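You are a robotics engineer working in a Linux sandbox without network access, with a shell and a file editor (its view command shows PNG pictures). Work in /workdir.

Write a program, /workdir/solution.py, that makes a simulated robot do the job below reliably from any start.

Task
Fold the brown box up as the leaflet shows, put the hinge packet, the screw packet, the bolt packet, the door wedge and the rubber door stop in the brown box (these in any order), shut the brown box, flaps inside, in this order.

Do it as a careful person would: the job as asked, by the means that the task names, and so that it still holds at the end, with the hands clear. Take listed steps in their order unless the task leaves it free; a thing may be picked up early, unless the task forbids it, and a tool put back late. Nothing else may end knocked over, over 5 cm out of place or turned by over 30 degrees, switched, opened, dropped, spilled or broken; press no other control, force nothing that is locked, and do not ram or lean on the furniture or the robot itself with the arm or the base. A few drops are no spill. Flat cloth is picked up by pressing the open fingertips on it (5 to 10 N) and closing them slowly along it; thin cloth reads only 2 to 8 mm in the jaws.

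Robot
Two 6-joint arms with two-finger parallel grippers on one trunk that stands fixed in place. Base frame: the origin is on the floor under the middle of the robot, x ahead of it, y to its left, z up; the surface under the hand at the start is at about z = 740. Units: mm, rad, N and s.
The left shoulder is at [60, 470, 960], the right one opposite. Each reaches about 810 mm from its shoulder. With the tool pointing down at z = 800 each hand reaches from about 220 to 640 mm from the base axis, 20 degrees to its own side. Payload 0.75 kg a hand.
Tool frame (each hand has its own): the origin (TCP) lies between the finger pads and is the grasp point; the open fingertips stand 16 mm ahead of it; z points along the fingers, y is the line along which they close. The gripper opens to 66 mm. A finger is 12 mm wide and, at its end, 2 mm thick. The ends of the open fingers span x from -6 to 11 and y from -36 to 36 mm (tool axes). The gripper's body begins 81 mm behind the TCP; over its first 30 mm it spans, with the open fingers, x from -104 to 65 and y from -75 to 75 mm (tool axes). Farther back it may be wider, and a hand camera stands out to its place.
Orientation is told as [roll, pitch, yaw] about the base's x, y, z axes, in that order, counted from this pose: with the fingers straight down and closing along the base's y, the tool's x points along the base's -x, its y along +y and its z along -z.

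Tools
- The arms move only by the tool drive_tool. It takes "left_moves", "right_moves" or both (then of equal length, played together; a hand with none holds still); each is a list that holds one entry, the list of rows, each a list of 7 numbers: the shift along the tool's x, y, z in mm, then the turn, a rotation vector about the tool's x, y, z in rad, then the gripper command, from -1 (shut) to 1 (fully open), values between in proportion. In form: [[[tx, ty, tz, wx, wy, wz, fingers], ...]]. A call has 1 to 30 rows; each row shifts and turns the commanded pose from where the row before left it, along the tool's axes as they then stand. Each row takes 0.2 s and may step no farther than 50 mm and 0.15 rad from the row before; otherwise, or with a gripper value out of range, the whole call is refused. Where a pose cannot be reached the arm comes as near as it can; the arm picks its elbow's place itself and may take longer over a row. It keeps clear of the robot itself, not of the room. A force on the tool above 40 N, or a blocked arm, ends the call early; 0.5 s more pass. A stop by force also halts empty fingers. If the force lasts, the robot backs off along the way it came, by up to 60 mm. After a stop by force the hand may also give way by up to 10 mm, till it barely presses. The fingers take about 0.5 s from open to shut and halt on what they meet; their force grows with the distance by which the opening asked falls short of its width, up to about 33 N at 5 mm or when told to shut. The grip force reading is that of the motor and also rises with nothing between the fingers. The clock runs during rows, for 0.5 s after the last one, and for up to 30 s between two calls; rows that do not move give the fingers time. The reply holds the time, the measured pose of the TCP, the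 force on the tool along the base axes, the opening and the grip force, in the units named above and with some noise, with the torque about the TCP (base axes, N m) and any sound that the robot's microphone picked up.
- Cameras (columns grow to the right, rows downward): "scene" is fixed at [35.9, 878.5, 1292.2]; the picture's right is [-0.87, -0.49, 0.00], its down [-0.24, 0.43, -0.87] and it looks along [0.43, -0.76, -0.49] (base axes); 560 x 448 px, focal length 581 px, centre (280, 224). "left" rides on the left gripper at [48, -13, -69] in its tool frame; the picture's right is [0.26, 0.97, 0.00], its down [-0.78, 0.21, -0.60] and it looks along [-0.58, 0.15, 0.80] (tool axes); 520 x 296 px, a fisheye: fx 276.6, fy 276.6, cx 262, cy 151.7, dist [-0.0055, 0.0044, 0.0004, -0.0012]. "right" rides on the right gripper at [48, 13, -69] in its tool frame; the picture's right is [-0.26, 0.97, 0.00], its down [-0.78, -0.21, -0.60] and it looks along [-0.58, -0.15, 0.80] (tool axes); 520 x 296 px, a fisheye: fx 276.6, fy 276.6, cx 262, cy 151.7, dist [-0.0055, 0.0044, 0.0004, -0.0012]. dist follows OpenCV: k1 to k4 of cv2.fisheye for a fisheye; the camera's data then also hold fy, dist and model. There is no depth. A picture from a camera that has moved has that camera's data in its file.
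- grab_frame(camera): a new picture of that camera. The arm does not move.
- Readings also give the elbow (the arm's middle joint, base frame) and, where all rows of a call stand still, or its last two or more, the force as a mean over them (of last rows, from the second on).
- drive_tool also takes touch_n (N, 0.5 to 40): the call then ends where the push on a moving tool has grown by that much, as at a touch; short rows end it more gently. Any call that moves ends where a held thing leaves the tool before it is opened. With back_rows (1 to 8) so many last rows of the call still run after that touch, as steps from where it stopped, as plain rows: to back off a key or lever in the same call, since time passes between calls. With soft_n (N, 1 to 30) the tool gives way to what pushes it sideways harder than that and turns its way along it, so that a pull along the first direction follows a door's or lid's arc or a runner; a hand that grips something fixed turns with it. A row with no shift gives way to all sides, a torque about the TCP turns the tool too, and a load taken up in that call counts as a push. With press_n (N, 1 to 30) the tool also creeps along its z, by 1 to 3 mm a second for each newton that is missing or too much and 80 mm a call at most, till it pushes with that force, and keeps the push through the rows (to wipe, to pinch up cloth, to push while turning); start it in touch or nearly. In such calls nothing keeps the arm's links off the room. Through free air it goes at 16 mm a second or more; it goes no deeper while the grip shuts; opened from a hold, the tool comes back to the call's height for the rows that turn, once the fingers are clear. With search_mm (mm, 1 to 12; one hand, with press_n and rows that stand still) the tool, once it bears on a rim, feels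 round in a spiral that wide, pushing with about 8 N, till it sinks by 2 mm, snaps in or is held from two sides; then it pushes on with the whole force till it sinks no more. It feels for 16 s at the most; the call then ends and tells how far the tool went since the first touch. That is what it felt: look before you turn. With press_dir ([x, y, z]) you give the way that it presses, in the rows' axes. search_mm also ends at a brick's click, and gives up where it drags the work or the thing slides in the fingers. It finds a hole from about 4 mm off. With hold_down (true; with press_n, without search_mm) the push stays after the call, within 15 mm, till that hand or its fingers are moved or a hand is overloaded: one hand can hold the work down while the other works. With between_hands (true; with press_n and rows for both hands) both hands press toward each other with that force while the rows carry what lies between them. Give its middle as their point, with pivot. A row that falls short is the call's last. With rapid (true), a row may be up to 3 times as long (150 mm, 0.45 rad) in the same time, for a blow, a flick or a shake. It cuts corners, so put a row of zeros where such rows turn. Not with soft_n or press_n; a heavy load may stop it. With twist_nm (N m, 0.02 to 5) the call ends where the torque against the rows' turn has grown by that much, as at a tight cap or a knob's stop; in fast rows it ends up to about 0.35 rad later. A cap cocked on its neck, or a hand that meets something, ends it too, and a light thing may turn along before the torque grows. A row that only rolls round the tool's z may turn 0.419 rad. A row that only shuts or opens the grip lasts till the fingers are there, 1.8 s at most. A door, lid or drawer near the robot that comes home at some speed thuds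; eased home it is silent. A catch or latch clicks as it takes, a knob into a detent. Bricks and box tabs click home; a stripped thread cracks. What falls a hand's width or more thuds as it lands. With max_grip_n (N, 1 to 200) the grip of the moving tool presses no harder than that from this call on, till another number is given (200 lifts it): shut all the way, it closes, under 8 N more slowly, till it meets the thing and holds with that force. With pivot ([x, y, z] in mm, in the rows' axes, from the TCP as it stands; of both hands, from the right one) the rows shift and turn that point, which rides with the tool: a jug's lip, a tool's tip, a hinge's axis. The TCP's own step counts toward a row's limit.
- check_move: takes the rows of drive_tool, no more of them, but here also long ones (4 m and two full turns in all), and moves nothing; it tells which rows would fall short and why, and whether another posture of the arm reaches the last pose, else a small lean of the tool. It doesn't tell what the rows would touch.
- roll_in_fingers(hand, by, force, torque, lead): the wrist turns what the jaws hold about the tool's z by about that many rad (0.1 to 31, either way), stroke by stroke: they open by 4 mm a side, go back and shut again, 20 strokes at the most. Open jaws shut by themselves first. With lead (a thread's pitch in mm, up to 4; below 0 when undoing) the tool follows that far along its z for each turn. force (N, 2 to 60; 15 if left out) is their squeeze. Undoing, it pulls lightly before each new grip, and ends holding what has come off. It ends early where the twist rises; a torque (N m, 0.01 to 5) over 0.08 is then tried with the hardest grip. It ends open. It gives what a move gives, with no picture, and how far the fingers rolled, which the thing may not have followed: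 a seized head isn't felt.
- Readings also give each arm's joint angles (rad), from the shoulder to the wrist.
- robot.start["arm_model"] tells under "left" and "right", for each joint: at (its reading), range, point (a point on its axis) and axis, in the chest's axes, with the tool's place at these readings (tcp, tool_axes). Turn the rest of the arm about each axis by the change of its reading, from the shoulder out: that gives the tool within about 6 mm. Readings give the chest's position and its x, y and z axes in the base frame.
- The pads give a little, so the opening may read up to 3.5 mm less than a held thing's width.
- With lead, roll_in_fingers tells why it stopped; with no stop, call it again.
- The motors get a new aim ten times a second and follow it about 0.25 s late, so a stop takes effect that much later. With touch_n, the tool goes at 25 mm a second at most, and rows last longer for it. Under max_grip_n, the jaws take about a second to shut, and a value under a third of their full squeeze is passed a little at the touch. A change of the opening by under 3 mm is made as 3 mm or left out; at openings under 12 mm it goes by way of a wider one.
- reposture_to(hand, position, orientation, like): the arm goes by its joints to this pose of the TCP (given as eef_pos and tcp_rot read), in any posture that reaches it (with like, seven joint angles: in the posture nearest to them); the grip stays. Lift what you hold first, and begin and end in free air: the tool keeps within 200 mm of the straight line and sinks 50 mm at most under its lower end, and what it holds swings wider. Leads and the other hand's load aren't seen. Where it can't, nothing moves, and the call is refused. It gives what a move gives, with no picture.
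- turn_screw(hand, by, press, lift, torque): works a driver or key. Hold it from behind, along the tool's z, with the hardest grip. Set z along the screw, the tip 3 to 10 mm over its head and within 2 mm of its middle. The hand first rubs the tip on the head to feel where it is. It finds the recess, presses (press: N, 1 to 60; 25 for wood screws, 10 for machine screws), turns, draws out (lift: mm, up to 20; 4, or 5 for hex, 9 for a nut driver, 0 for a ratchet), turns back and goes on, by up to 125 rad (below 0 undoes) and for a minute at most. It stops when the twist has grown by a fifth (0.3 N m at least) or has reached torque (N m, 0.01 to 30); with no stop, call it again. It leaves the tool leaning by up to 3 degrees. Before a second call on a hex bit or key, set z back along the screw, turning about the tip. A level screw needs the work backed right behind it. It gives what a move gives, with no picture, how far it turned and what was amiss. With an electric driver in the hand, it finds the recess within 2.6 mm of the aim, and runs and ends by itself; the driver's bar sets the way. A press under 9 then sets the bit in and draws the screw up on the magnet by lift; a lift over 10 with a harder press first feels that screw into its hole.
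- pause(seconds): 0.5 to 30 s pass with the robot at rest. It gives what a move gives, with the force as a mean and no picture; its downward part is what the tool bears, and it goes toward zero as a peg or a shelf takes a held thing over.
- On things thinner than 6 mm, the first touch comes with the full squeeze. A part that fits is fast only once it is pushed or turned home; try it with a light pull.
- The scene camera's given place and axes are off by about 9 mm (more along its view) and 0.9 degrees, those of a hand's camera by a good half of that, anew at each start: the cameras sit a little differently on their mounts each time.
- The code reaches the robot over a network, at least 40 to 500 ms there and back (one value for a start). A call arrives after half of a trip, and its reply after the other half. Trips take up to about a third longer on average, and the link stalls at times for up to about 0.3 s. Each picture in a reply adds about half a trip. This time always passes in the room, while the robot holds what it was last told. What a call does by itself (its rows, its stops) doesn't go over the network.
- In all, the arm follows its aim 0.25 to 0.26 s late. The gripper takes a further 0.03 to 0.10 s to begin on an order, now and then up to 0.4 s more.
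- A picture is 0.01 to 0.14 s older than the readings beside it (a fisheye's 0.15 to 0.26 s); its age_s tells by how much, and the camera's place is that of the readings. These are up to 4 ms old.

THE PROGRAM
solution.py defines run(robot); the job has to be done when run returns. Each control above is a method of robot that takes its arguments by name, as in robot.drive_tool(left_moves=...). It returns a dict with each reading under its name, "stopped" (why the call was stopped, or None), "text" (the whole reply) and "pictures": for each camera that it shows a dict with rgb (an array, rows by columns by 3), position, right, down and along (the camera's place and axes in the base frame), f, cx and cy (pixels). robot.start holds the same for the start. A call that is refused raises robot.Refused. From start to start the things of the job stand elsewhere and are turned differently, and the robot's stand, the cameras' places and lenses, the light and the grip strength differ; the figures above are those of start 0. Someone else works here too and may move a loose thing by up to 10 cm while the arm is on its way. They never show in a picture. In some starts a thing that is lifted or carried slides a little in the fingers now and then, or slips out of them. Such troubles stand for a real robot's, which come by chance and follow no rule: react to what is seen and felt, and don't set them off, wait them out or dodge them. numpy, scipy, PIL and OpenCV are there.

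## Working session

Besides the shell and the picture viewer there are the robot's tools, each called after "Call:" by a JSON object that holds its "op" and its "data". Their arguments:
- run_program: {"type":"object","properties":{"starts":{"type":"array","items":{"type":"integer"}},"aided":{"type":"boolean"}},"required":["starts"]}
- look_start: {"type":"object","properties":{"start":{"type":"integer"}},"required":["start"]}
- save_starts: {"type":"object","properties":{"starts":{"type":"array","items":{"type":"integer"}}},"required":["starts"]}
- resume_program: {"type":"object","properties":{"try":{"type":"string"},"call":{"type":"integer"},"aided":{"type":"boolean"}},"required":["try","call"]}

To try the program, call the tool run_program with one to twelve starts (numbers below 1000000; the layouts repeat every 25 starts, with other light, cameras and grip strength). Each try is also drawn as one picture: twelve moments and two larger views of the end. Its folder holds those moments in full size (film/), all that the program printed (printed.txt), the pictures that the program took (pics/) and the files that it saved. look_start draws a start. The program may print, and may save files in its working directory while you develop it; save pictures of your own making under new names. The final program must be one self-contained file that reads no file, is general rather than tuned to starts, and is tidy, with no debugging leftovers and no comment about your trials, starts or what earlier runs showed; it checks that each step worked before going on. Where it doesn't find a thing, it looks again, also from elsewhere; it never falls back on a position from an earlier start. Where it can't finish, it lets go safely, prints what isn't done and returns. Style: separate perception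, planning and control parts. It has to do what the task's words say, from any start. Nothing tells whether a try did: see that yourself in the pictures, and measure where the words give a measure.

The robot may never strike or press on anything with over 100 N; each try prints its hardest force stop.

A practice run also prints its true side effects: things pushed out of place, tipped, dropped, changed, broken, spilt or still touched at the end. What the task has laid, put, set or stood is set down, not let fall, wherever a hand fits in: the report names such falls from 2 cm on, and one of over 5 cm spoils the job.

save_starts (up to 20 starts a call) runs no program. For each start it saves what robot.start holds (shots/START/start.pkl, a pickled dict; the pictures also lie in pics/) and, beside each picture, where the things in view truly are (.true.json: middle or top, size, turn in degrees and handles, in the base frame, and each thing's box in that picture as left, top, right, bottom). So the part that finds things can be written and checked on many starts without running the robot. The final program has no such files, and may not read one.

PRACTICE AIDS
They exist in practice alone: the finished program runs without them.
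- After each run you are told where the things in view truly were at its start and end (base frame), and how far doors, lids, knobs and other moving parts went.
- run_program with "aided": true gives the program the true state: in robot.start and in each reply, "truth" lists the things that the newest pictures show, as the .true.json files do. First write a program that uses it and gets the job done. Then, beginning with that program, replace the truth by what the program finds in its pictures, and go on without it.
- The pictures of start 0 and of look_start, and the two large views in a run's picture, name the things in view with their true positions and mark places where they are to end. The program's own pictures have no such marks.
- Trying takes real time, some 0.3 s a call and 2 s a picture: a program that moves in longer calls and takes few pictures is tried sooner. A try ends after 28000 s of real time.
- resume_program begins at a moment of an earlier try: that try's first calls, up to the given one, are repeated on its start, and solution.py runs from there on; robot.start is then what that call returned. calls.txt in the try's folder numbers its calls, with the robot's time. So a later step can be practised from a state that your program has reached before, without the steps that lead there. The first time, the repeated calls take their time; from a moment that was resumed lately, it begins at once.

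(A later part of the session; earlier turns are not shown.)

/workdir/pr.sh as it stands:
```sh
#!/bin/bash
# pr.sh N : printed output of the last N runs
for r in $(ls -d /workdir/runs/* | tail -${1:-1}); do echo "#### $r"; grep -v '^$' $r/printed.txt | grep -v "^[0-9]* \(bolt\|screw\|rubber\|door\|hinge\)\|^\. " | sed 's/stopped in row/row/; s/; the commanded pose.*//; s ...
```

```bash
cd /workdir; sed -n 300,560p src/e_plan.py
```

```text
    return choose(arm, write, leaned(arm, box.pose, hinge, tool_axes(-UP, X), 3, 3))


def front_ray(angle):
    return vec(0, -cos(angle), sin(angle))


def on_inner_wall(wall, folds, radius=44.7):
    """A point of the inner wall when the front wall and the two folds of its top have these angles."""
    return vec(0, -END_Y, CARD) + WALL * front_ray(wall) + 6.7 * front_ray(wall + folds / 2) + radius * front_ray(wall + folds)


def plan_roll(arm, frame, folds):
    """Lift the front wall by the inner wall, roll that over the ears and squeeze the two together."""
    def write(axes):
        def hand(tilt, opening):
            return dict(axes=turn(X, tilt) @ axes, opening=opening, offset=fingertip(axes, Y, opening))

        start = vec(0, on_inner_wall(0, folds)[1] - 18, 3)
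        script = Script(frame, start + UP * 90, **hand(38, 0)).to(start + UP * 20).settle()
        script.to(start, pace=0.17).by(Y * 23, pace=0.17)
        for wall in range(0, 91, 5):
            bent, tilt = folds + np.interp(wall, (0, 10, 90), (10, 22, 25)), np.interp(wall, (15, 70), (38, 0))
            point = (on_inner_wall(wall, bent) - 3 * front_ray(wall + bent + 90)
                     - np.interp(wall, (0, 60, 90), (24, 22, 12.7)) * front_ray(min(wall + bent, 107 - tilt)))
            script.to(np.maximum(point, (-np.inf, -np.inf, 3)), **hand(tilt, np.interp(wall, (50, 85), (0, OPEN))), pace=0.35)
        script.call()
        for bent in np.linspace(bent, 132, 12)[1:]:
            point = on_inner_wall(92, bent, 32) - 3 * front_ray(182 + bent)
            script.to(point, **hand(0, max(np.interp(bent, (80, 120), (OPEN, 0)), point[1] + 85)), pace=0.23)
        script.to((0, -49, 16), **hand(0, 32), force=-8 * UP, pace=0.12)
        script.to((0, -51, 6), **hand(0, 30), force=-6 * UP, pace=0.12).to(rows=2).call()
        script.to((0, -77, 8), opening=0, offset=TIP, force=2 * UP, rows=6).to(rows=3)
        script.to((0, -77, 6), force=-10 * UP).to(rows=3).call()
        return script.to((0, -77, 8), opening=40, force=0 * UP, rows=3).by(UP * 85).call()

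    return choose(arm, write, swung(tool_axes(-UP, Y), 8))


def plan_seat_tabs(arm, frame):
    """Press on the top of the rolled wall, so that its tabs drop into their slots."""
    top = vec(0, -78, 52)

    def write(axes):
        script = Script(frame, top + UP * 45, axes).to(top + UP * 14).settle().to(top, pace=0.15)
        return script.to(force=-18 * UP).to(rows=2).to(force=0 * UP).by(UP * 45).call()

    return choose(arm, write, swung(tool_axes(-UP, X), 8))


def plan_drag(arm, box, station):
    """Pinch a standing wall and slide the box to a station."""
    goal = box.pose.inverse().then(station)
    count = int(max(np.linalg.norm(goal.origin), abs(goal.yaw) * 3.5) / 15) + 1
    walls = [(flap_of(name, along), box.angles[name]) for along in (0, -45, 45)
             for name in ('front wall', 'right side', 'left side') if 55 < box.angles.get(name, 0) < 110]
    for wall, angle in walls:
        upward = wall.outward * cos(angle) + UP * sin(angle)
        point = wall.hinge + upward * 27 + (Y * 3.3 if wall.outward[1] else 0)

        def write(axes):
            script = Script(box.pose, point + UP * 65, axes, 44).to(point + UP * 38).settle().to(point, pace=0.4).grip()
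            for u in np.arange(1, count + 1) / count:
                step = Pose(goal.origin * u, turn(UP, goal.yaw * u))
                script.to(step.outward(point), step.axes @ axes)
            return script.to(rows=2).to(opening=44, rows=3).by(UP * 65).call()

        try:
            return choose(arm, write, [axes for along in (upward + UP, UP, UP - wall.outward * 0.15)
                                       for axes in swung(tool_axes(-along, wall.outward), 12)])
        except OutOfReach:
            continue
    raise OutOfReach(f'the {arm.name} hand finds no wall to drag the box by')


# ---- The lid

def back_ray(angle):
    return vec(0, cos(angle), sin(angle))


def on_lid(wall, lid, along, above=0.0):
    """A point `along` the lid from its hinge and `above` its inner face's middle plane."""
    return vec(0, END_Y, CARD) + WALL * back_ray(wall) + along * back_ray(wall + lid) + above * back_ray(wall + lid + 90)


def from_the_front(lean):
    """A hand that reaches in from the front wall's side, its camera on top."""
    axes = tool_axes(back_ray(lean - 90), X)
    return axes if axes[2, 0] > 0 else rolled(axes)


def plan_steady(arm, box, side):
    """Hold the box down by a side wall, clear of the lid's way."""
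    point = vec(side * (SIDE_X + 33 * cos(box.angles[sided('side', side)])), -25, 34)

    def write(axes):
        script = Script(box.pose, point + UP * 65, axes, 30).to(point + UP * 35).settle()
        return script.to(point, pace=0.3).grip().to(force=-10 * UP).call()

    return choose(arm, write, swung(from_the_front(45), 12), both_rolls=False)


def plan_break_back_wall(arm, box, side):
    """Pinch a wing of the lying lid and swing lid and back wall up as one."""
    angle, peak = max(0, box.angles.get('back wall', 0)), 65
    across = X * side * (WING_X + 14 * cos(box.angles[sided('lid wing', side)]))

    def write(axes):
        def at(bend):
            return on_lid(bend, 0, 80, 14) + across, turn(X, bend) @ axes

        point, entry = at(angle)
        script = Script(box.pose, point + UP * 80, entry, 36).to(point + UP * 42 - X * side * 5).settle()
        script.to(point, pace=0.35).grip()
        for bend in np.linspace(angle, peak, 16)[1:]:
            script.to(*at(bend))
        script.to(rows=2).call()
        for bend in np.linspace(peak, 28, 9)[1:]:
            script.to(*at(bend))
        return script.to(opening=40, rows=3).by(-script.last.axes[:, 2] * 70).call()

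    axes = turn(Y, -10 * side) @ tool_axes(-back_ray(68), X)
    return choose(arm, write, swung(axes, 8))


def on_lid_outside(total):
    """Where the lid is pushed, when back wall and lid are bent by `total` together."""
    along = np.interp(total, (20, 90, 135), (120, 110, 95))
    return on_lid(min(total, 90), max(0, total - 90), along, -np.interp(total, (15, 30), (9, 3)))


def push_lid(script, start, end, force=2.5):
    """Add the rows that push the lid on from one angle to another."""
    def tilt(total):
        return np.interp(total, (100, 160), (0, 18))

    axes = turn(X, -tilt(start)) @ script.last.axes
    for total in np.linspace(start, end, int(abs(end - start) / 4.5) + 2)[1:]:
        script.to(on_lid_outside(total), turn(X, tilt(total)) @ axes, force=back_ray(total + 90) * force)
    return script


def plan_raise_lid(arm, box, total):
    """Get behind the lid with shut fingers and push it up."""
    _, y, z = on_lid(box.angles['back wall'], box.angles.get('lid', 0), 115) - Y * END_Y
    start = np.degrees(np.arctan2(z, y))
    behind = on_lid_outside(start) + (0, 60, -20)

    def write(axes):
        script = Script(box.pose, behind * (1, 1, 0) + UP * (z + 110), axes, 0).to(behind).settle()
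        return push_lid(script.to(on_lid_outside(start) - UP * 20), start, total, 2)

    return choose(arm, write, [tool_axes(-back_ray(45), Y)])


def on_flap(box, lid, flap, radius):
    """A point on the outside of the lid's flap and the normal into it."""
    wall = box.angles['back wall']
    normal = back_ray(wall + lid + flap + 90)
    return on_lid(wall, lid, LID) + radius * back_ray(wall + lid + flap) - CARD * normal, normal


def plan_tuck(arm, box):
    """Bend the flap of the nearly shut lid in, so that it points behind the front wall."""
    lid, rest = box.angles['lid'], box.angles['lid flap']

    def write(axes):
        point, _ = on_flap(box, lid, rest, 25)
        script = Script(box.pose, point + (0, -45, 25), axes, offset=TIP + X * 5).to(point - Y * 14).settle()
        for flap in np.linspace(rest, TUCKED, 9):
            point, normal = on_flap(box, lid, flap, 25)
            script.to(point, force=normal * (flap - rest) / 6, pace=0.15)
        return script.to().call()

    return choose(arm, write, swung(from_the_front(35), 8), both_rolls=False)


def follow_flap(script, box, start, end):
    """Add the rows that keep the flap bent in while the lid comes down."""
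    count = int((end - start) / 4.5) + 1
    for lid, radius in zip(np.linspace(start, end, count + 1)[1:], np.linspace(25, 20, count + 1)[1:]):
        script.to(on_flap(box, lid, TUCKED - (lid - start) / 2, radius)[0])
    return script


# ---- The fittings

WAYS = np.array([(cos(a), sin(a)) for a in range(0, 360, 5)])


def gap(a, b):
    """The distance between the convex hulls of two sets of points, seen from above; negative if they overlap."""
    return ((b[:, :2] @ WAYS.T).min(0) - (a[:, :2] @ WAYS.T).max(0)).max()


def footprint(box):
    shape = Shape(box.angles)
    return box.pose.outward(np.vstack([shape.places[name].outward(panel.outline) for name, panel in PANELS.items()]))


Grasp = namedtuple('Grasp', 'point axes width')


def finger_prints(fitting, grasp, opening, height=20):
    """The room that each open finger takes up below a height."""
    return [fitting.pose.outward(grasp.point + np.array(
        [(x * (6 + 0.22 * up), sign * (opening / 2 + out * (2 + 0.3 * up)), -up)
         for x in (-1, 1) for out in (0, 1) for up in (0, height)]) @ grasp.axes.T) for sign in (1, -1)]


def grasps(fitting):
    """Ways to hold a fitting, in its own frame, the best first."""
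    length, width, height = fitting.size
    if fitting.is_round:
        closings = [(turn(UP, angle - fitting.pose.yaw) @ X, width) for angle in range(0, 180, 15)]
    else:
        closings = [(Y, width)] + [(X, length)] * bool(length < 58 and fitting.name in PACKETS)
    point = vec(fitting.stance.hold, 0, max(4.0, height - 18))
    for swing in (0, 5, -5, 10, -10, 15, -15):
        for closing, span in closings:
            yield Grasp(point, turn(closing, swing) @ tool_axes(-UP, closing), span)


def plan_transfer(arm, fitting, targets, obstacles, height, way_in=()):
    """Scripts to pick a fitting up and to set it down in one of the target poses, and its width in the fingers.

    `height` is how high it is carried; `way_in` are points that it passes on its way.
    """
    for grasp in grasps(fitting):
        opening = next((each for each in (OPEN, grasp.width + 16, grasp.width + 8) if each <= OPEN and all(
            gap(finger, obstacle) > 2 for finger in finger_prints(fitting, grasp, each) for obstacle in obstacles)), None)
        if opening is None:
            continue
        options = []
        for axes in (grasp.axes, rolled(grasp.axes)):
            pick = Script(fitting.pose, grasp.point + UP * 70, axes, opening).to(grasp.point + UP * 32).settle()
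            pick.to(grasp.point, pace=0.3).to().call()
            path = joint_path(arm, pick)
            for target in targets if path is not None else ():
                above = grasp.point + UP * (TABLE + height - target.origin[2])
                place = Script(target, above, axes, 0).to().settle().to(grasp.point + UP * 8, pace=0.3)
                place.to(grasp.point, pace=0.12).to().call()
                end = joint_path(arm, place)
                if end is not None:
                    options.append((abs(path[0, 5]) + abs(end[0, 5] - path[0, 5]), pick, place, target))
        if options:
            return (*min(options, key=lambda option: option[0])[1:], grasp.width)
    raise OutOfReach(f'the {arm.name} hand cannot take the {fitting.name}')


def plan_draw(arm, fitting, shift):
    """Press on a fitting with shut fingers and slide it."""
    top = fitting.pose.outward((fitting.stance.hold * (1.8 if fitting.size[2] < 25 else 0), 0, fitting.size[2]))

    def write(axes):
        script = Script(BASE, top + UP * 60, axes, 0).to(top + UP * 14).settle().to(top, pace=0.15)
        script.to(force=-6 * UP).by(shift, force=-6 * UP + unit(shift) * 2, pace=0.35).to().call()
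        return script.to(force=0 * UP).by(UP * 60).call()

    return choose(arm, write, leaned(arm, BASE, top, tool_axes(-UP, np.cross(UP, shift)), 48))
```

```bash
cd /workdir; cat src/h_job.py
```

```text
# ======================================================================================
# The job
# ======================================================================================

# Where the box stands for each kind of work: x, and y toward the shoulder of the hand on its front wall's side.
AT_FRONT, FOR_BACK_EARS, AT_BACK, FOR_PACKING, FOR_SHUTTING = (395, 60), (382, -25), (395, -25), (388, 20), (400, 5)

# Where each fitting goes, for a box whose lid points to the robot's right: x, y and the turn of its length.
PLACES = {'hinge packet': (58, -19, 90), 'bolt packet': (3, -19, 90), 'screw packet': (-52, -19, 90),
          'door wedge': (-28, 50, 0), 'rubber door stop': (52, 48, 0)}


class Job:
    """The steps of the task. Each looks at what it has done and tries again where that falls short."""

    def __init__(self, robot):
        self.rig = Rig(robot)
        self.box = None
        self.near = 1                   # the sign of the box's side that faces the robot
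        self.holder = None              # the hand that holds the box still
        self.fittings = {}
        self.packed = set()

    @property
    def front(self):
        """The hand on the front wall's side."""
        return self.rig.hands[self.near < 0]

    @property
    def back(self):
        return self.rig.hands[self.near > 0]

    def other(self, hand):
        return self.rig.hands[hand is self.rig.left]

    def angle(self, hinge):
        return self.box.angles.get(hinge, 0.0)

    def expect(self, angles):
        self.box = Box(self.box.pose, {**self.box.angles, **angles})

    def station(self, place):
        return Pose.on_table(place[0], place[1] * self.near, 90 + 90 * self.near)

    # ---- Moving about

    def safe_height(self):
        """Above which the fingertips clear the box."""
        return max(TABLE + 90, footprint(self.box)[:, 2].max() + 30) if self.box else TABLE + 90

    def rise(self, hand, height=None):
        lift = (height or self.safe_height()) - hand.script().last.point[2]
        if lift > 0:
            inward = unit((hand.arm.shoulder - hand.goal.point) * (1, 1, 0)) * max(0, hand.arm.stretch(tool_of(hand.goal)) - 550)
            hand.play(hand.script().by(UP * min(lift, 45)).by(UP * max(0, lift - 45) + inward))

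    def park(self, hand):
        rest = vec(340, 400 * hand.arm.side, 970)
        if np.linalg.norm(hand.goal.point - rest) > 1:
            self.rise(hand)
            hand.play(Script(BASE, rest, DOWN).to().settle())

    def use(self, hand):
        """Get the other hand out of the way, unless it holds the box."""
        if self.other(hand) is not self.holder:
            self.park(self.other(hand))
        return hand

    def let_go(self, hand):
        """Open the fingers and back off along them."""
        script = hand.script()
        script.to(force=0 * UP, opening=max(36, hand.reading('width') + 8) if script.last.opening < 60 else OPEN, rows=3)
        hand.play(script.by(UP * 8, pace=0.2).by(unit(UP - script.last.axes[:, 2]) * 60).call())
        hand.carrying = False
        if hand is self.holder:
            self.holder = None

    def release(self):
        if self.holder:
            self.let_go(self.holder)

    def hold(self, hand, script):
        self.use(hand)
        self.holder = hand
        hand.play(script)

    def recover(self):
        """After a mishap: both hands off the work and out of the way."""
        for hand in self.rig.hands:
            hand.queue = []
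            if hand.tool.outward(TIP)[2] < self.safe_height():
                self.let_go(hand)
        self.holder = None
        for hand in self.rig.hands:
            self.park(hand)

    def until(self, done, act, tries, what):
        """Repeat an action till its aim is reached."""
        for _ in range(tries):
            if done():
                return
            try:
                act()
            except Trouble as trouble:
                print(f'{what}: {trouble}')
                self.recover()
        if not done():
            raise Trouble(what + ' did not succeed')

    # ---- Seeing the box

    def view(self, hand, frame, target, axes, distance, both_rolls=True):
        self.use(hand)
        hand.play(plan_look(hand.arm, frame, vec(*target), axes, distance, hand.joints[5] / 2, both_rolls))
        return hand.view()

    def look(self, hand, target, closing=X, doubts=(), along=-UP):
        """Find the box and the angles in doubt; look from farther off if it is not where it should be."""
        doubts = dict(doubts)
        for distance, shift in ((280, 24), (360, 48), (420, 130)):
            view = self.view(hand, self.box.pose, target, tool_axes(along, closing), distance)
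            fit = locate_box(view, self.box, doubts, shift)
            if fit.support > 0.7 and fit.count > 25:
                self.box = fit.box
                return
            closing = np.cross(UP, closing)
        raise Trouble('the box is not to be seen')

    def calibrate(self):
        """Find the blank, and by looking at it from many sides how both arms misread their poses."""
        self.rig.together({hand: Script(BASE, (340, 400 * hand.arm.side, 970), DOWN) for hand in self.rig.hands})
        calibration = Calibration([hand.arm for hand in self.rig.hands])
        for hand in self.rig.hands:
            for x, y in ((350, 30), (400, 120), (400, -60)):
                view = self.view(hand, BASE, (x, y * hand.arm.side, TABLE), DOWN, 400)
                fit = track_flat_blank(view, calibration.blank, 56) if calibration.blank else None
                if not fit or fit.support < 0.75:
                    fit = find_flat_blank(view)
                if fit.support > 0.75 and fit.count > 60:
                    calibration.add(view, fit)
                    break
            else:
                raise Trouble('the flat box is not to be seen')
            for count, script in enumerate(plan_calibration(hand.arm, calibration.blank, 8)):
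                hand.adopt()
                hand.play(script)
                view = hand.view()
                fit = track_flat_blank(view, calibration.blank, 42 if count < 4 else 21)
                if fit.support > 0.75 and fit.count > 35:
                    calibration.add(view, fit)
            calibration.add_fingertips(hand.arm)
            hand.adopt()
        self.box = Box(calibration.blank, {})
        self.near = 1 if abs(self.box.pose.yaw) > 90 else -1

    # ---- Folding

    def bring_to(self, place, hand, slack=10):
        """Drag the box to a station, unless it is there."""
        station = self.station(place)
        for _ in range(3):
            off = station.inverse().then(self.box.pose)
            if abs(off.origin[0]) < slack and abs(off.origin[1]) < 1.5 * slack and abs(off.yaw) < slack / 2:
                return
            self.release()
            try:
                dragger, script = hand, plan_drag(hand.arm, self.box, station)
            except OutOfReach:
                dragger, script = self.other(hand), plan_drag(self.other(hand).arm, self.box, station)
            self.use(dragger).play(script)
            self.box = Box(station, self.box.angles)
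            self.look(hand, (0, -30 if hand is self.front else 110, 0))

    def stroke(self, hand, flap, angle, peak):
        """One stroke on a flap that lies on the table or leans over it; returns how far it was bent."""
        pinch = plan_pinch(hand.arm, self.box.pose, flap, angle, peak)
        self.use(hand).play(pinch)
        stand = stand_for(flap, angle)
        if angle < 33:
            stand = np.clip(hand.reading('width') + 0.5 - reach_of(flap, angle), stand - 7, stand + 5)
        hand.play(add_stroke(hand.script(self.box.pose), flap, angle, stand, peak))
        return sum(crease_stroke(flap.length, angle, stand, peak), [])[-1][1]

    def crease(self, hand, hinge, along, peak):
        flap, angle = flap_of(hinge, along), max(0, self.angle(hinge))
        rest = max(angle, rest_after(self.stroke(hand, flap, angle, peak)))
        self.expect({hinge: rest})
        self.look(hand, flap.hinge - flap.outward * 40, flap.outward, {hinge: (max(0, angle - 10), rest + 15)})

    def crease_first_side(self):
        """Work on whichever side can be reached where the blank lies."""
        for side in sorted((self.near, -self.near), key=lambda side: -round(self.angle(sided('side', side)) / 10)):
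            for hand, along in sorted(((self.front, -60), (self.back, 60)), key=lambda choice: np.linalg.norm(
                    self.box.pose.outward(Y * choice[1]) - choice[0].arm.shoulder)):
                try:
                    return self.crease(hand, sided('side', side), along, 160)
                except OutOfReach:
                    continue
        raise OutOfReach('no side of the blank can be reached')

    def raise_sides(self):
        sides = [sided('side', side) for side in (self.near, -self.near)]

        def crease(name):
            self.bring_to(AT_FRONT, self.front)
            self.crease(self.front, name, -60, 160)

        def overbend(name):
            if not self.holder:
                self.bring_to(AT_FRONT, self.front)
                self.hold(self.back, plan_hold(self.back.arm, self.box.pose, 150, Y * 0.4))
                self.look(self.front, (0, -40, 0))
            self.front.play(plan_overbend(self.front.arm, self.box.pose, flap_of(name, -30), self.angle(name)))
            self.expect({name: 87})
            self.look(self.front, (0, -40, 0), doubts={name: (70, 100)})

        self.until(lambda: max(map(self.angle, sides)) > 62, self.crease_first_side, 9, 'raising a side')
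        for name in sides:
            self.until(lambda: self.angle(name) > 62, lambda: crease(name), 8, 'raising the ' + name)
        for name in sides:
            self.until(lambda: self.angle(name) > 85, lambda: overbend(name), 4, 'squaring the ' + name)
        self.release()

    def fold_ears(self, end):
        """The two ears at the back (1) or at the front (-1)."""
        hand, place = (self.back, FOR_BACK_EARS) if end > 0 else (self.front, AT_FRONT)
        helper = self.other(hand)

        def fold(side, name):
            if not self.holder:
                self.bring_to(place, hand)
                self.hold(helper, plan_hold(helper.arm, self.box.pose, -35 if end > 0 else 150, -Y * 0.4 * end))
                self.look(hand, (0, 80 * end, 10))
            hand.play(plan_ear(hand.arm, self.box, side, end, 168))
            self.expect({name: 88})
            self.look(hand, (0, 80 * end, 10), doubts={name: (0, 115)})

        for side in (self.near, -self.near):
            name = sided('back ear' if end > 0 else 'front ear', side)
            self.until(lambda: self.angle(name) > 78, lambda: fold(side, name), 4, 'folding the ' + name)
        self.release()

    def roll_front_wall(self):
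        hand, helper = self.front, self.back

        def folds():
            return self.angle('wall top') + self.angle('inner wall')

        def crease():
            self.bring_to(AT_FRONT, hand)
            self.stroke(hand, flap_of('wall top', 0), max(0, folds() * 0.95), 130)
            self.expect({'wall top': 7, 'inner wall': 8})
            self.look(hand, (0, -120, 0), X, {'inner wall': (-8, 40)})

        def roll():
            self.bring_to(AT_FRONT, hand)
            self.hold(helper, plan_hold(helper.arm, self.box.pose, 35, Y * 0.6, 36))
            self.look(hand, (0, -130, 0))
            hand.play(plan_roll(hand.arm, self.box.pose, folds()))
            self.release()
            self.expect({'front wall': 90, 'wall top': 90, 'inner wall': 90})
            self.look(hand, (0, -50, 20), doubts={'front wall': (80, 95)})

        def seat():
            self.use(hand).play(plan_seat_tabs(hand.arm, self.box.pose))
            self.look(hand, (0, -50, 20))

        self.until(lambda: folds() > 19, crease, 5, 'creasing the top of the front wall')
        self.until(lambda: self.angle('front wall') > 80, roll, 1, 'rolling the front wall')
        self.until(lambda: self.rig.clicks >= 2, seat, 3, 'seating the tabs')

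    def fold_lid_flaps(self):
        def crease(name, along, peak):
            self.bring_to(AT_BACK, self.back)
            self.crease(self.back, name, along, peak)

        for name, along, peak, least in ((sided('lid wing', self.near), 24, 175, 89),
                                         (sided('lid wing', -self.near), 34, 175, 89), ('lid flap', 0, 128, 58)):
            self.until(lambda: self.angle(name) > least, lambda: crease(name, along, peak), 9, 'folding the ' + name)

    def steady(self):
        self.hold(self.front, plan_steady(self.front.arm, self.box, self.near))

    def look_at_lid(self, hand, doubts=()):
        self.rise(hand, TABLE + 200)
        self.look(hand, (0, 60, 40), X, doubts)

    def raise_back_wall(self):
        def lift():
            self.bring_to(FOR_SHUTTING, self.front)
            self.steady()
            self.look(self.back, (0, 190, 0))
            self.back.play(plan_break_back_wall(self.back.arm, self.box, self.near))
            self.expect({'back wall': 28})
            self.look(self.back, (0, 170, 40), doubts={'back wall': (0, 50), 'lid': (-5, 10)})

        def stand_up():
            if not self.holder:
                self.steady()
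            self.rise(self.back)
            script = push_lid(plan_raise_lid(self.back.arm, self.box, 96).call(), 96, 40, 0)
            self.back.play(script.by(Y * 50).by(UP * 110))
            self.release()
            self.expect({'back wall': 46})
            self.look_at_lid(self.front, {'back wall': (25, 70), 'lid': (-5, 20)})

        self.until(lambda: self.angle('back wall') > 17, lift, 4, 'lifting the lid')
        self.until(lambda: self.angle('back wall') > 36, stand_up, 3, 'raising the back wall')

    def shut(self):
        front, back = self.front, self.back

        def attempt():
            self.bring_to(FOR_SHUTTING, front, 20)
            self.steady()
            self.rise(back)
            back.play(plan_raise_lid(back.arm, self.box, 135))
            self.release()
            front.play(Script(self.box.pose, (0, -150, 130), from_the_front(45)))
            back.play(push_lid(back.script(self.box.pose), 135, 157, 3))
            self.holder = back
            self.expect({'back wall': 89, 'lid': 67})
            fit = locate_box(front.view(), self.box, {'lid': (55, 75), 'lid flap': (50, 90)}, 18)
            if fit.support > 0.6:
                self.box = fit.box
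            front.play(plan_tuck(front.arm, self.box))
            lid = self.angle('lid')
            self.rig.together({front: follow_flap(front.script(self.box.pose), self.box, lid, lid + 12),
                               back: push_lid(back.script(self.box.pose), 157, 169, 4)})
            front.play(front.script(self.box.pose).by((0, -12, 4), force=0 * UP, pace=0.3).by((0, -50, 40)))
            script = push_lid(back.script(self.box.pose), 169, 181, 8).to(rows=2).call()
            back.play(script.to(force=0 * UP).by(UP * 20, pace=0.15).by(UP * 80))
            self.holder = None
            self.expect({'back wall': 89, 'lid': 90, 'lid flap': 88})
            self.look(front, (0, -40, 40), X, {'lid': (30, 95)}, back_ray(-50))

        self.until(lambda: self.angle('lid') > 85, attempt, 1, 'shutting the lid')

    # ---- The fittings

    def hand_for(self, fitting):
        return min(self.rig.hands, key=lambda hand: np.linalg.norm(fitting.pose.origin - hand.arm.shoulder))

    def survey(self, names):
        """Look over the table till the named fittings are found."""
        missing = set(names)
        for name in names:
            self.fittings.pop(name, None)
        for x, y, closing in ((430, 400, X), (330, 400, Y), (560, 330, Y), (450, 280, -X), (450, 520, X), (540, 80, Y), (330, 100, Y)):
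            for hand in self.rig.hands:
                if any((name in PACKETS) == (hand is self.rig.left) for name in missing) or (missing and y < 300):
                    self.rise(hand)
                    view = self.view(hand, BASE, (x, y * hand.arm.side, TABLE), tool_axes(-UP, closing), 380)
                    for name in list(missing):
                        fitting = find_fitting(view, name)
                        if fitting:
                            self.fittings[name] = fitting
                            missing.remove(name)
        if missing:
            raise Trouble('not to be seen: ' + ', '.join(sorted(missing)))

    def examine(self, name):
        """Take a close look at a fitting, and look for it anew if it has gone."""
        for _ in range(3):
            if name not in self.fittings:
                self.survey([name])
            known = self.fittings.pop(name)
            hand = self.hand_for(known)
            for distance in (170, 300):
                self.rise(hand)
                view = self.view(hand, BASE, known.pose.origin + UP * 10, tool_axes(-UP, known.pose.axes[:, 1]), distance)
                fitting = find_fitting(view, name, known.pose.origin[2])
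                if fitting:
                    self.fittings[name] = fitting
                    if np.linalg.norm(fitting.pose.origin - known.pose.origin) < 40:
                        return fitting
                    break
        raise Trouble(f'the {name} is not to be seen from close by')

    def others(self, name):
        return [fitting.corners for fitting in self.fittings.values() if fitting.name != name]

    def transfer(self, name, targets, height):
        """Pick a fitting up and set it down in one of the target poses."""
        fitting = self.examine(name)
        hand = self.hand_for(fitting)
        try:
            pick, place, target, width = plan_transfer(hand.arm, fitting, targets(fitting), self.others(name), height)
        except OutOfReach:
            return self.draw_near(hand, fitting)
        hand.play(pick)
        if hand.miss[2] > 7:
            raise Trouble('a finger has landed on something')
        hand.play(hand.script().grip())
        if abs(hand.reading('width') - width + 2) > 6:
            raise Trouble(f'the {name} is not in the fingers')
        hand.carrying = True
        self.rise(hand, TABLE + height + 4)
        hand.play(place)
        if hand.reading('width') < width - 9:
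            raise Slipped(f'the {name} is no longer in the fingers')
        if hand.miss[2] > 7:
            raise Trouble(f'the {name} has landed on something')
        hand.carrying = False
        hand.play(hand.script().to(opening=min(OPEN, width + 9), rows=3).by(UP * 25, pace=0.4).by(UP * 50))
        self.fittings[name] = fitting._replace(pose=target)
        return True

    def draw_near(self, hand, fitting):
        """Slide a fitting that cannot be taken where it lies toward the middle of the hand's reach."""
        way = unit((vec(400, 430 * hand.arm.side, 0) - fitting.pose.origin) * (1, 1, 0))
        obstacles = self.others(fitting.name) + [footprint(self.box)]
        shifts = [turn(UP, angle) @ way * length for length in (110, 70) for angle in (0, 20, -20, 40, -40)]

        def room(shift):
            swept = np.vstack([fitting.corners + shift / 3, fitting.corners + shift])
            return min(20, *(gap(swept, obstacle) for obstacle in obstacles))

        shift = max(shifts, key=room)
        hand.play(plan_draw(hand.arm, fitting, shift))
        self.fittings[fitting.name] = fitting._replace(pose=Pose(fitting.pose.origin + shift, fitting.pose.axes))

    def work_zone(self):
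        flat = [self.box.pose] + [self.station(place) for place in (AT_FRONT, AT_BACK)]
        return np.vstack([*(footprint(Box(pose, {})) for pose in flat), self.station(AT_FRONT).outward([(-20, -215, 0), (20, -215, 0)])])

    def clear_table(self):
        """Move the fittings that lie where the blank and the hands will be."""
        zone = self.work_zone()

        def parking(fitting):
            side = self.hand_for(fitting).arm.side
            spots = [Pose.on_table(x, y * side, yaw) for x in range(300, 541, 20) for y in range(320, 541, 20)
                     for yaw in ((90, -90) if fitting.name in PACKETS else (0, 180))]

            def cost(spot):
                corners = fitting._replace(pose=spot).corners
                room = min(gap(corners, zone) - 10, *(gap(corners, other) for other in self.others(fitting.name)))
                return 30 * max(0, 40 - room) + np.linalg.norm(spot.origin - fitting.pose.origin)

            return sorted(spots, key=cost)[:2]

        self.survey(list(STANCES))
        for name in sorted(STANCES, key=lambda name: -gap(self.fittings[name].corners, zone)):
            self.until(lambda: name in self.fittings and gap(self.fittings[name].corners, zone) > 28,
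                       lambda: self.transfer(name, parking, 40), 5, f'moving the {name} aside')
        self.look(self.front, (0, 0, 0))

    def pack(self):
        def targets(fitting):
            x, y, yaw = PLACES[fitting.name]
            return [self.box.pose.then(Pose(vec(x * self.near, y, 2 * CARD), turn(UP, yaw + flip))) for flip in (0, 180)]

        def put(name):
            hand = self.hand_for(self.fittings[name])
            self.bring_to(FOR_PACKING, self.front, 20)
            if self.transfer(name, targets, 62 if hand is self.front else self.safe_height() - TABLE - 15):
                self.packed.add(name)

        for name in PLACES:
            self.until(lambda: name in self.packed, lambda: put(name), 5, f'packing the {name}')

    def steps(self):
        return [('find the box', self.calibrate),
                ('make room for folding', self.clear_table),
                ('raise the sides', self.raise_sides),
                ('fold the back ears in', lambda: self.fold_ears(1)),
                ('fold the front ears in', lambda: self.fold_ears(-1)),
                ('roll the front wall', self.roll_front_wall),
                ('fold the wings and the flap of the lid', self.fold_lid_flaps),
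                ('raise the back wall and the lid', self.raise_back_wall),
                ('put the fittings in the box', self.pack),
                ('shut the box', self.shut)]


def run(robot):
    job = Job(robot)
    steps = job.steps()
    try:
        while steps:
            steps[0][1]()
            steps.pop(0)
    except (Trouble, robot.Refused) as trouble:
        print(f'Stopped: {trouble}. Not done: ' + '; '.join(name for name, _ in steps))
    job.recover()
```

```bash
cd /workdir; grep -l press_n dev/*.py | head -20; cat dev/lg.py; ./pr.sh 1 | tail -60
```

```text
dev/h1.py
dev/p2.py
# lg.py run a b [hands]: fingertips in the box frame for calls a..b
from dbg import *
np.set_printoptions(precision=1,suppress=True,linewidth=200)
r=sorted(glob.glob('/workdir/runs/'+sys.argv[1]+'*'))[-1]; L,S=pickle.load(open(r+'/log.pkl','rb'))
a,b=int(sys.argv[2]),int(sys.argv[3]); hs=sys.argv[4] if len(sys.argv)>4 else 'lr'
st=pickle.loads(S[max(S)][1]); arms={}
for h in ('left','right'): arms[h]=Arm(h); arms[h].errors=st['hands'][h][0]
box=None
for k in sorted(S):
    if S[k][0]<=a and pickle.loads(S[k][1])['box']: box=Pose(*pickle.loads(S[k][1])['box'][0])
for k,n,d in L:
    if k=='l': box=Pose(*d['fit'][0])
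    if a<=n<=b and k=='l': print(n,'look',box.origin,round(box.yaw),{x:round(v) for x,v in d['fit'][1].items() if x in d['doubts']})
    if a<=n<=b and k=='d':
        out=[]
        for h in arms:
            if h[0] not in hs: continue
            A=arms[h]; R=Rotation.from_euler('xyz',d[h+'_tcp_rot']).as_matrix()*[-1,1,-1]; T=A.true_tool(A.inverse(Pose(np.array(d[h+'_eef_pos']),R))); w=d[h+'_width']
            B=Pose.on_table(*box.origin[:2],box.yaw) if box and not hs.endswith('w') else BASE
            tips=[B.inward(T.outward(TIP+Y*s*w/2)) for s in (1,-1)]
            out.append('%s %s %s z%s F%s w%.1f g%.0f'%(h[0],*tips,np.degrees(np.arcsin((B.axes.T@T.axes[:,2])[:2])).round(),(np.array(d[h+'_contact_force'])@B.axes).round(),w,d[h+'_finger_force']))
        print(n,'%.0f'%d['t'],*out,*[d[x] for x in d if x in('heard',)],(d['stopped'] or '')[:60])
#### /workdir/runs/055_start7
start 14:58:00
== 0 find the box call 0 t None real 0 cpu 1
== 1 make room for folding call 38 t 105.7 real 216 cpu 44
moving the rubber door stop aside: the rubber door stop is not in the fingers
106 l 359,59,172 d[6 2] -0 s0.98/153 
== 2 raise the sides call 106 t 254.8 real 432 cpu 48
113 l 358,58,172 d[7 1] -0 s0.99/158 *ls 3/1
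121 l 357,58,173 d[6 1] 0 s0.98/158 *ls 14/11
128 l 349,57,174 d[6 2] 0 s0.99/166 *ls 26/25
 ! 132 row 8 (left hand): the held thing left the tool
136 l 335,54,176 d[6 1] -0 s0.97/135 *ls 35/37
145 l 331,53,176 d[6 2] 1 s0.98/135 *ls 67/66
150 l 399,60,-180 d[7 1] -0 s0.97/152 
157 l 402,58,-180 d[5 1] -0 s0.98/193 *rs 13/9
165 l 402,58,180 d[6 1] 0 s0.98/181 *rs 33/26
174 l 402,57,180 d[7 1] 0 s0.98/178 *rs 43/38
185 l 405,55,180 d[7 2] 0 s0.99/181 *rs 68/65
190 l 407,57,180 d[6 2] 0 s0.84/127 
 ! 192 row 22 (left hand): the force on the tool passed its limit at 44 N (the readings are from after the
squaring the right side: row 22 (left hand): the force on the tool passed its limit at 44 N (the readings are from after the stop)
205 l 448,46,175 d[8 1] 0 s0.98/178 rs 65/60
210 l 391,60,-180 d[6 2] -0 s0.88/132 rs 65/77
218 l 392,59,-180 d[5 2] -0 s0.86/128 
 ! 220 row 21 (left hand): the force on the tool passed its limit at 40 N (the readings are from after the
squaring the right side: row 21 (left hand): the force on the tool passed its limit at 40 N (the readings are from after the stop)
234 l 416,50,174 d[5 2] -0 s0.87/145 
241 l 415,50,174 d[6 2] -0 s0.85/128 *rs 82/81
 ! 244 row 20 (left hand): the force on the tool passed its limit at 40 N (the readings are from after the
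squaring the right side: row 20 (left hand): the force on the tool passed its limit at 40 N (the readings are from after the stop)
FAILED 251 Trouble('squaring the right side did not succeed')
```

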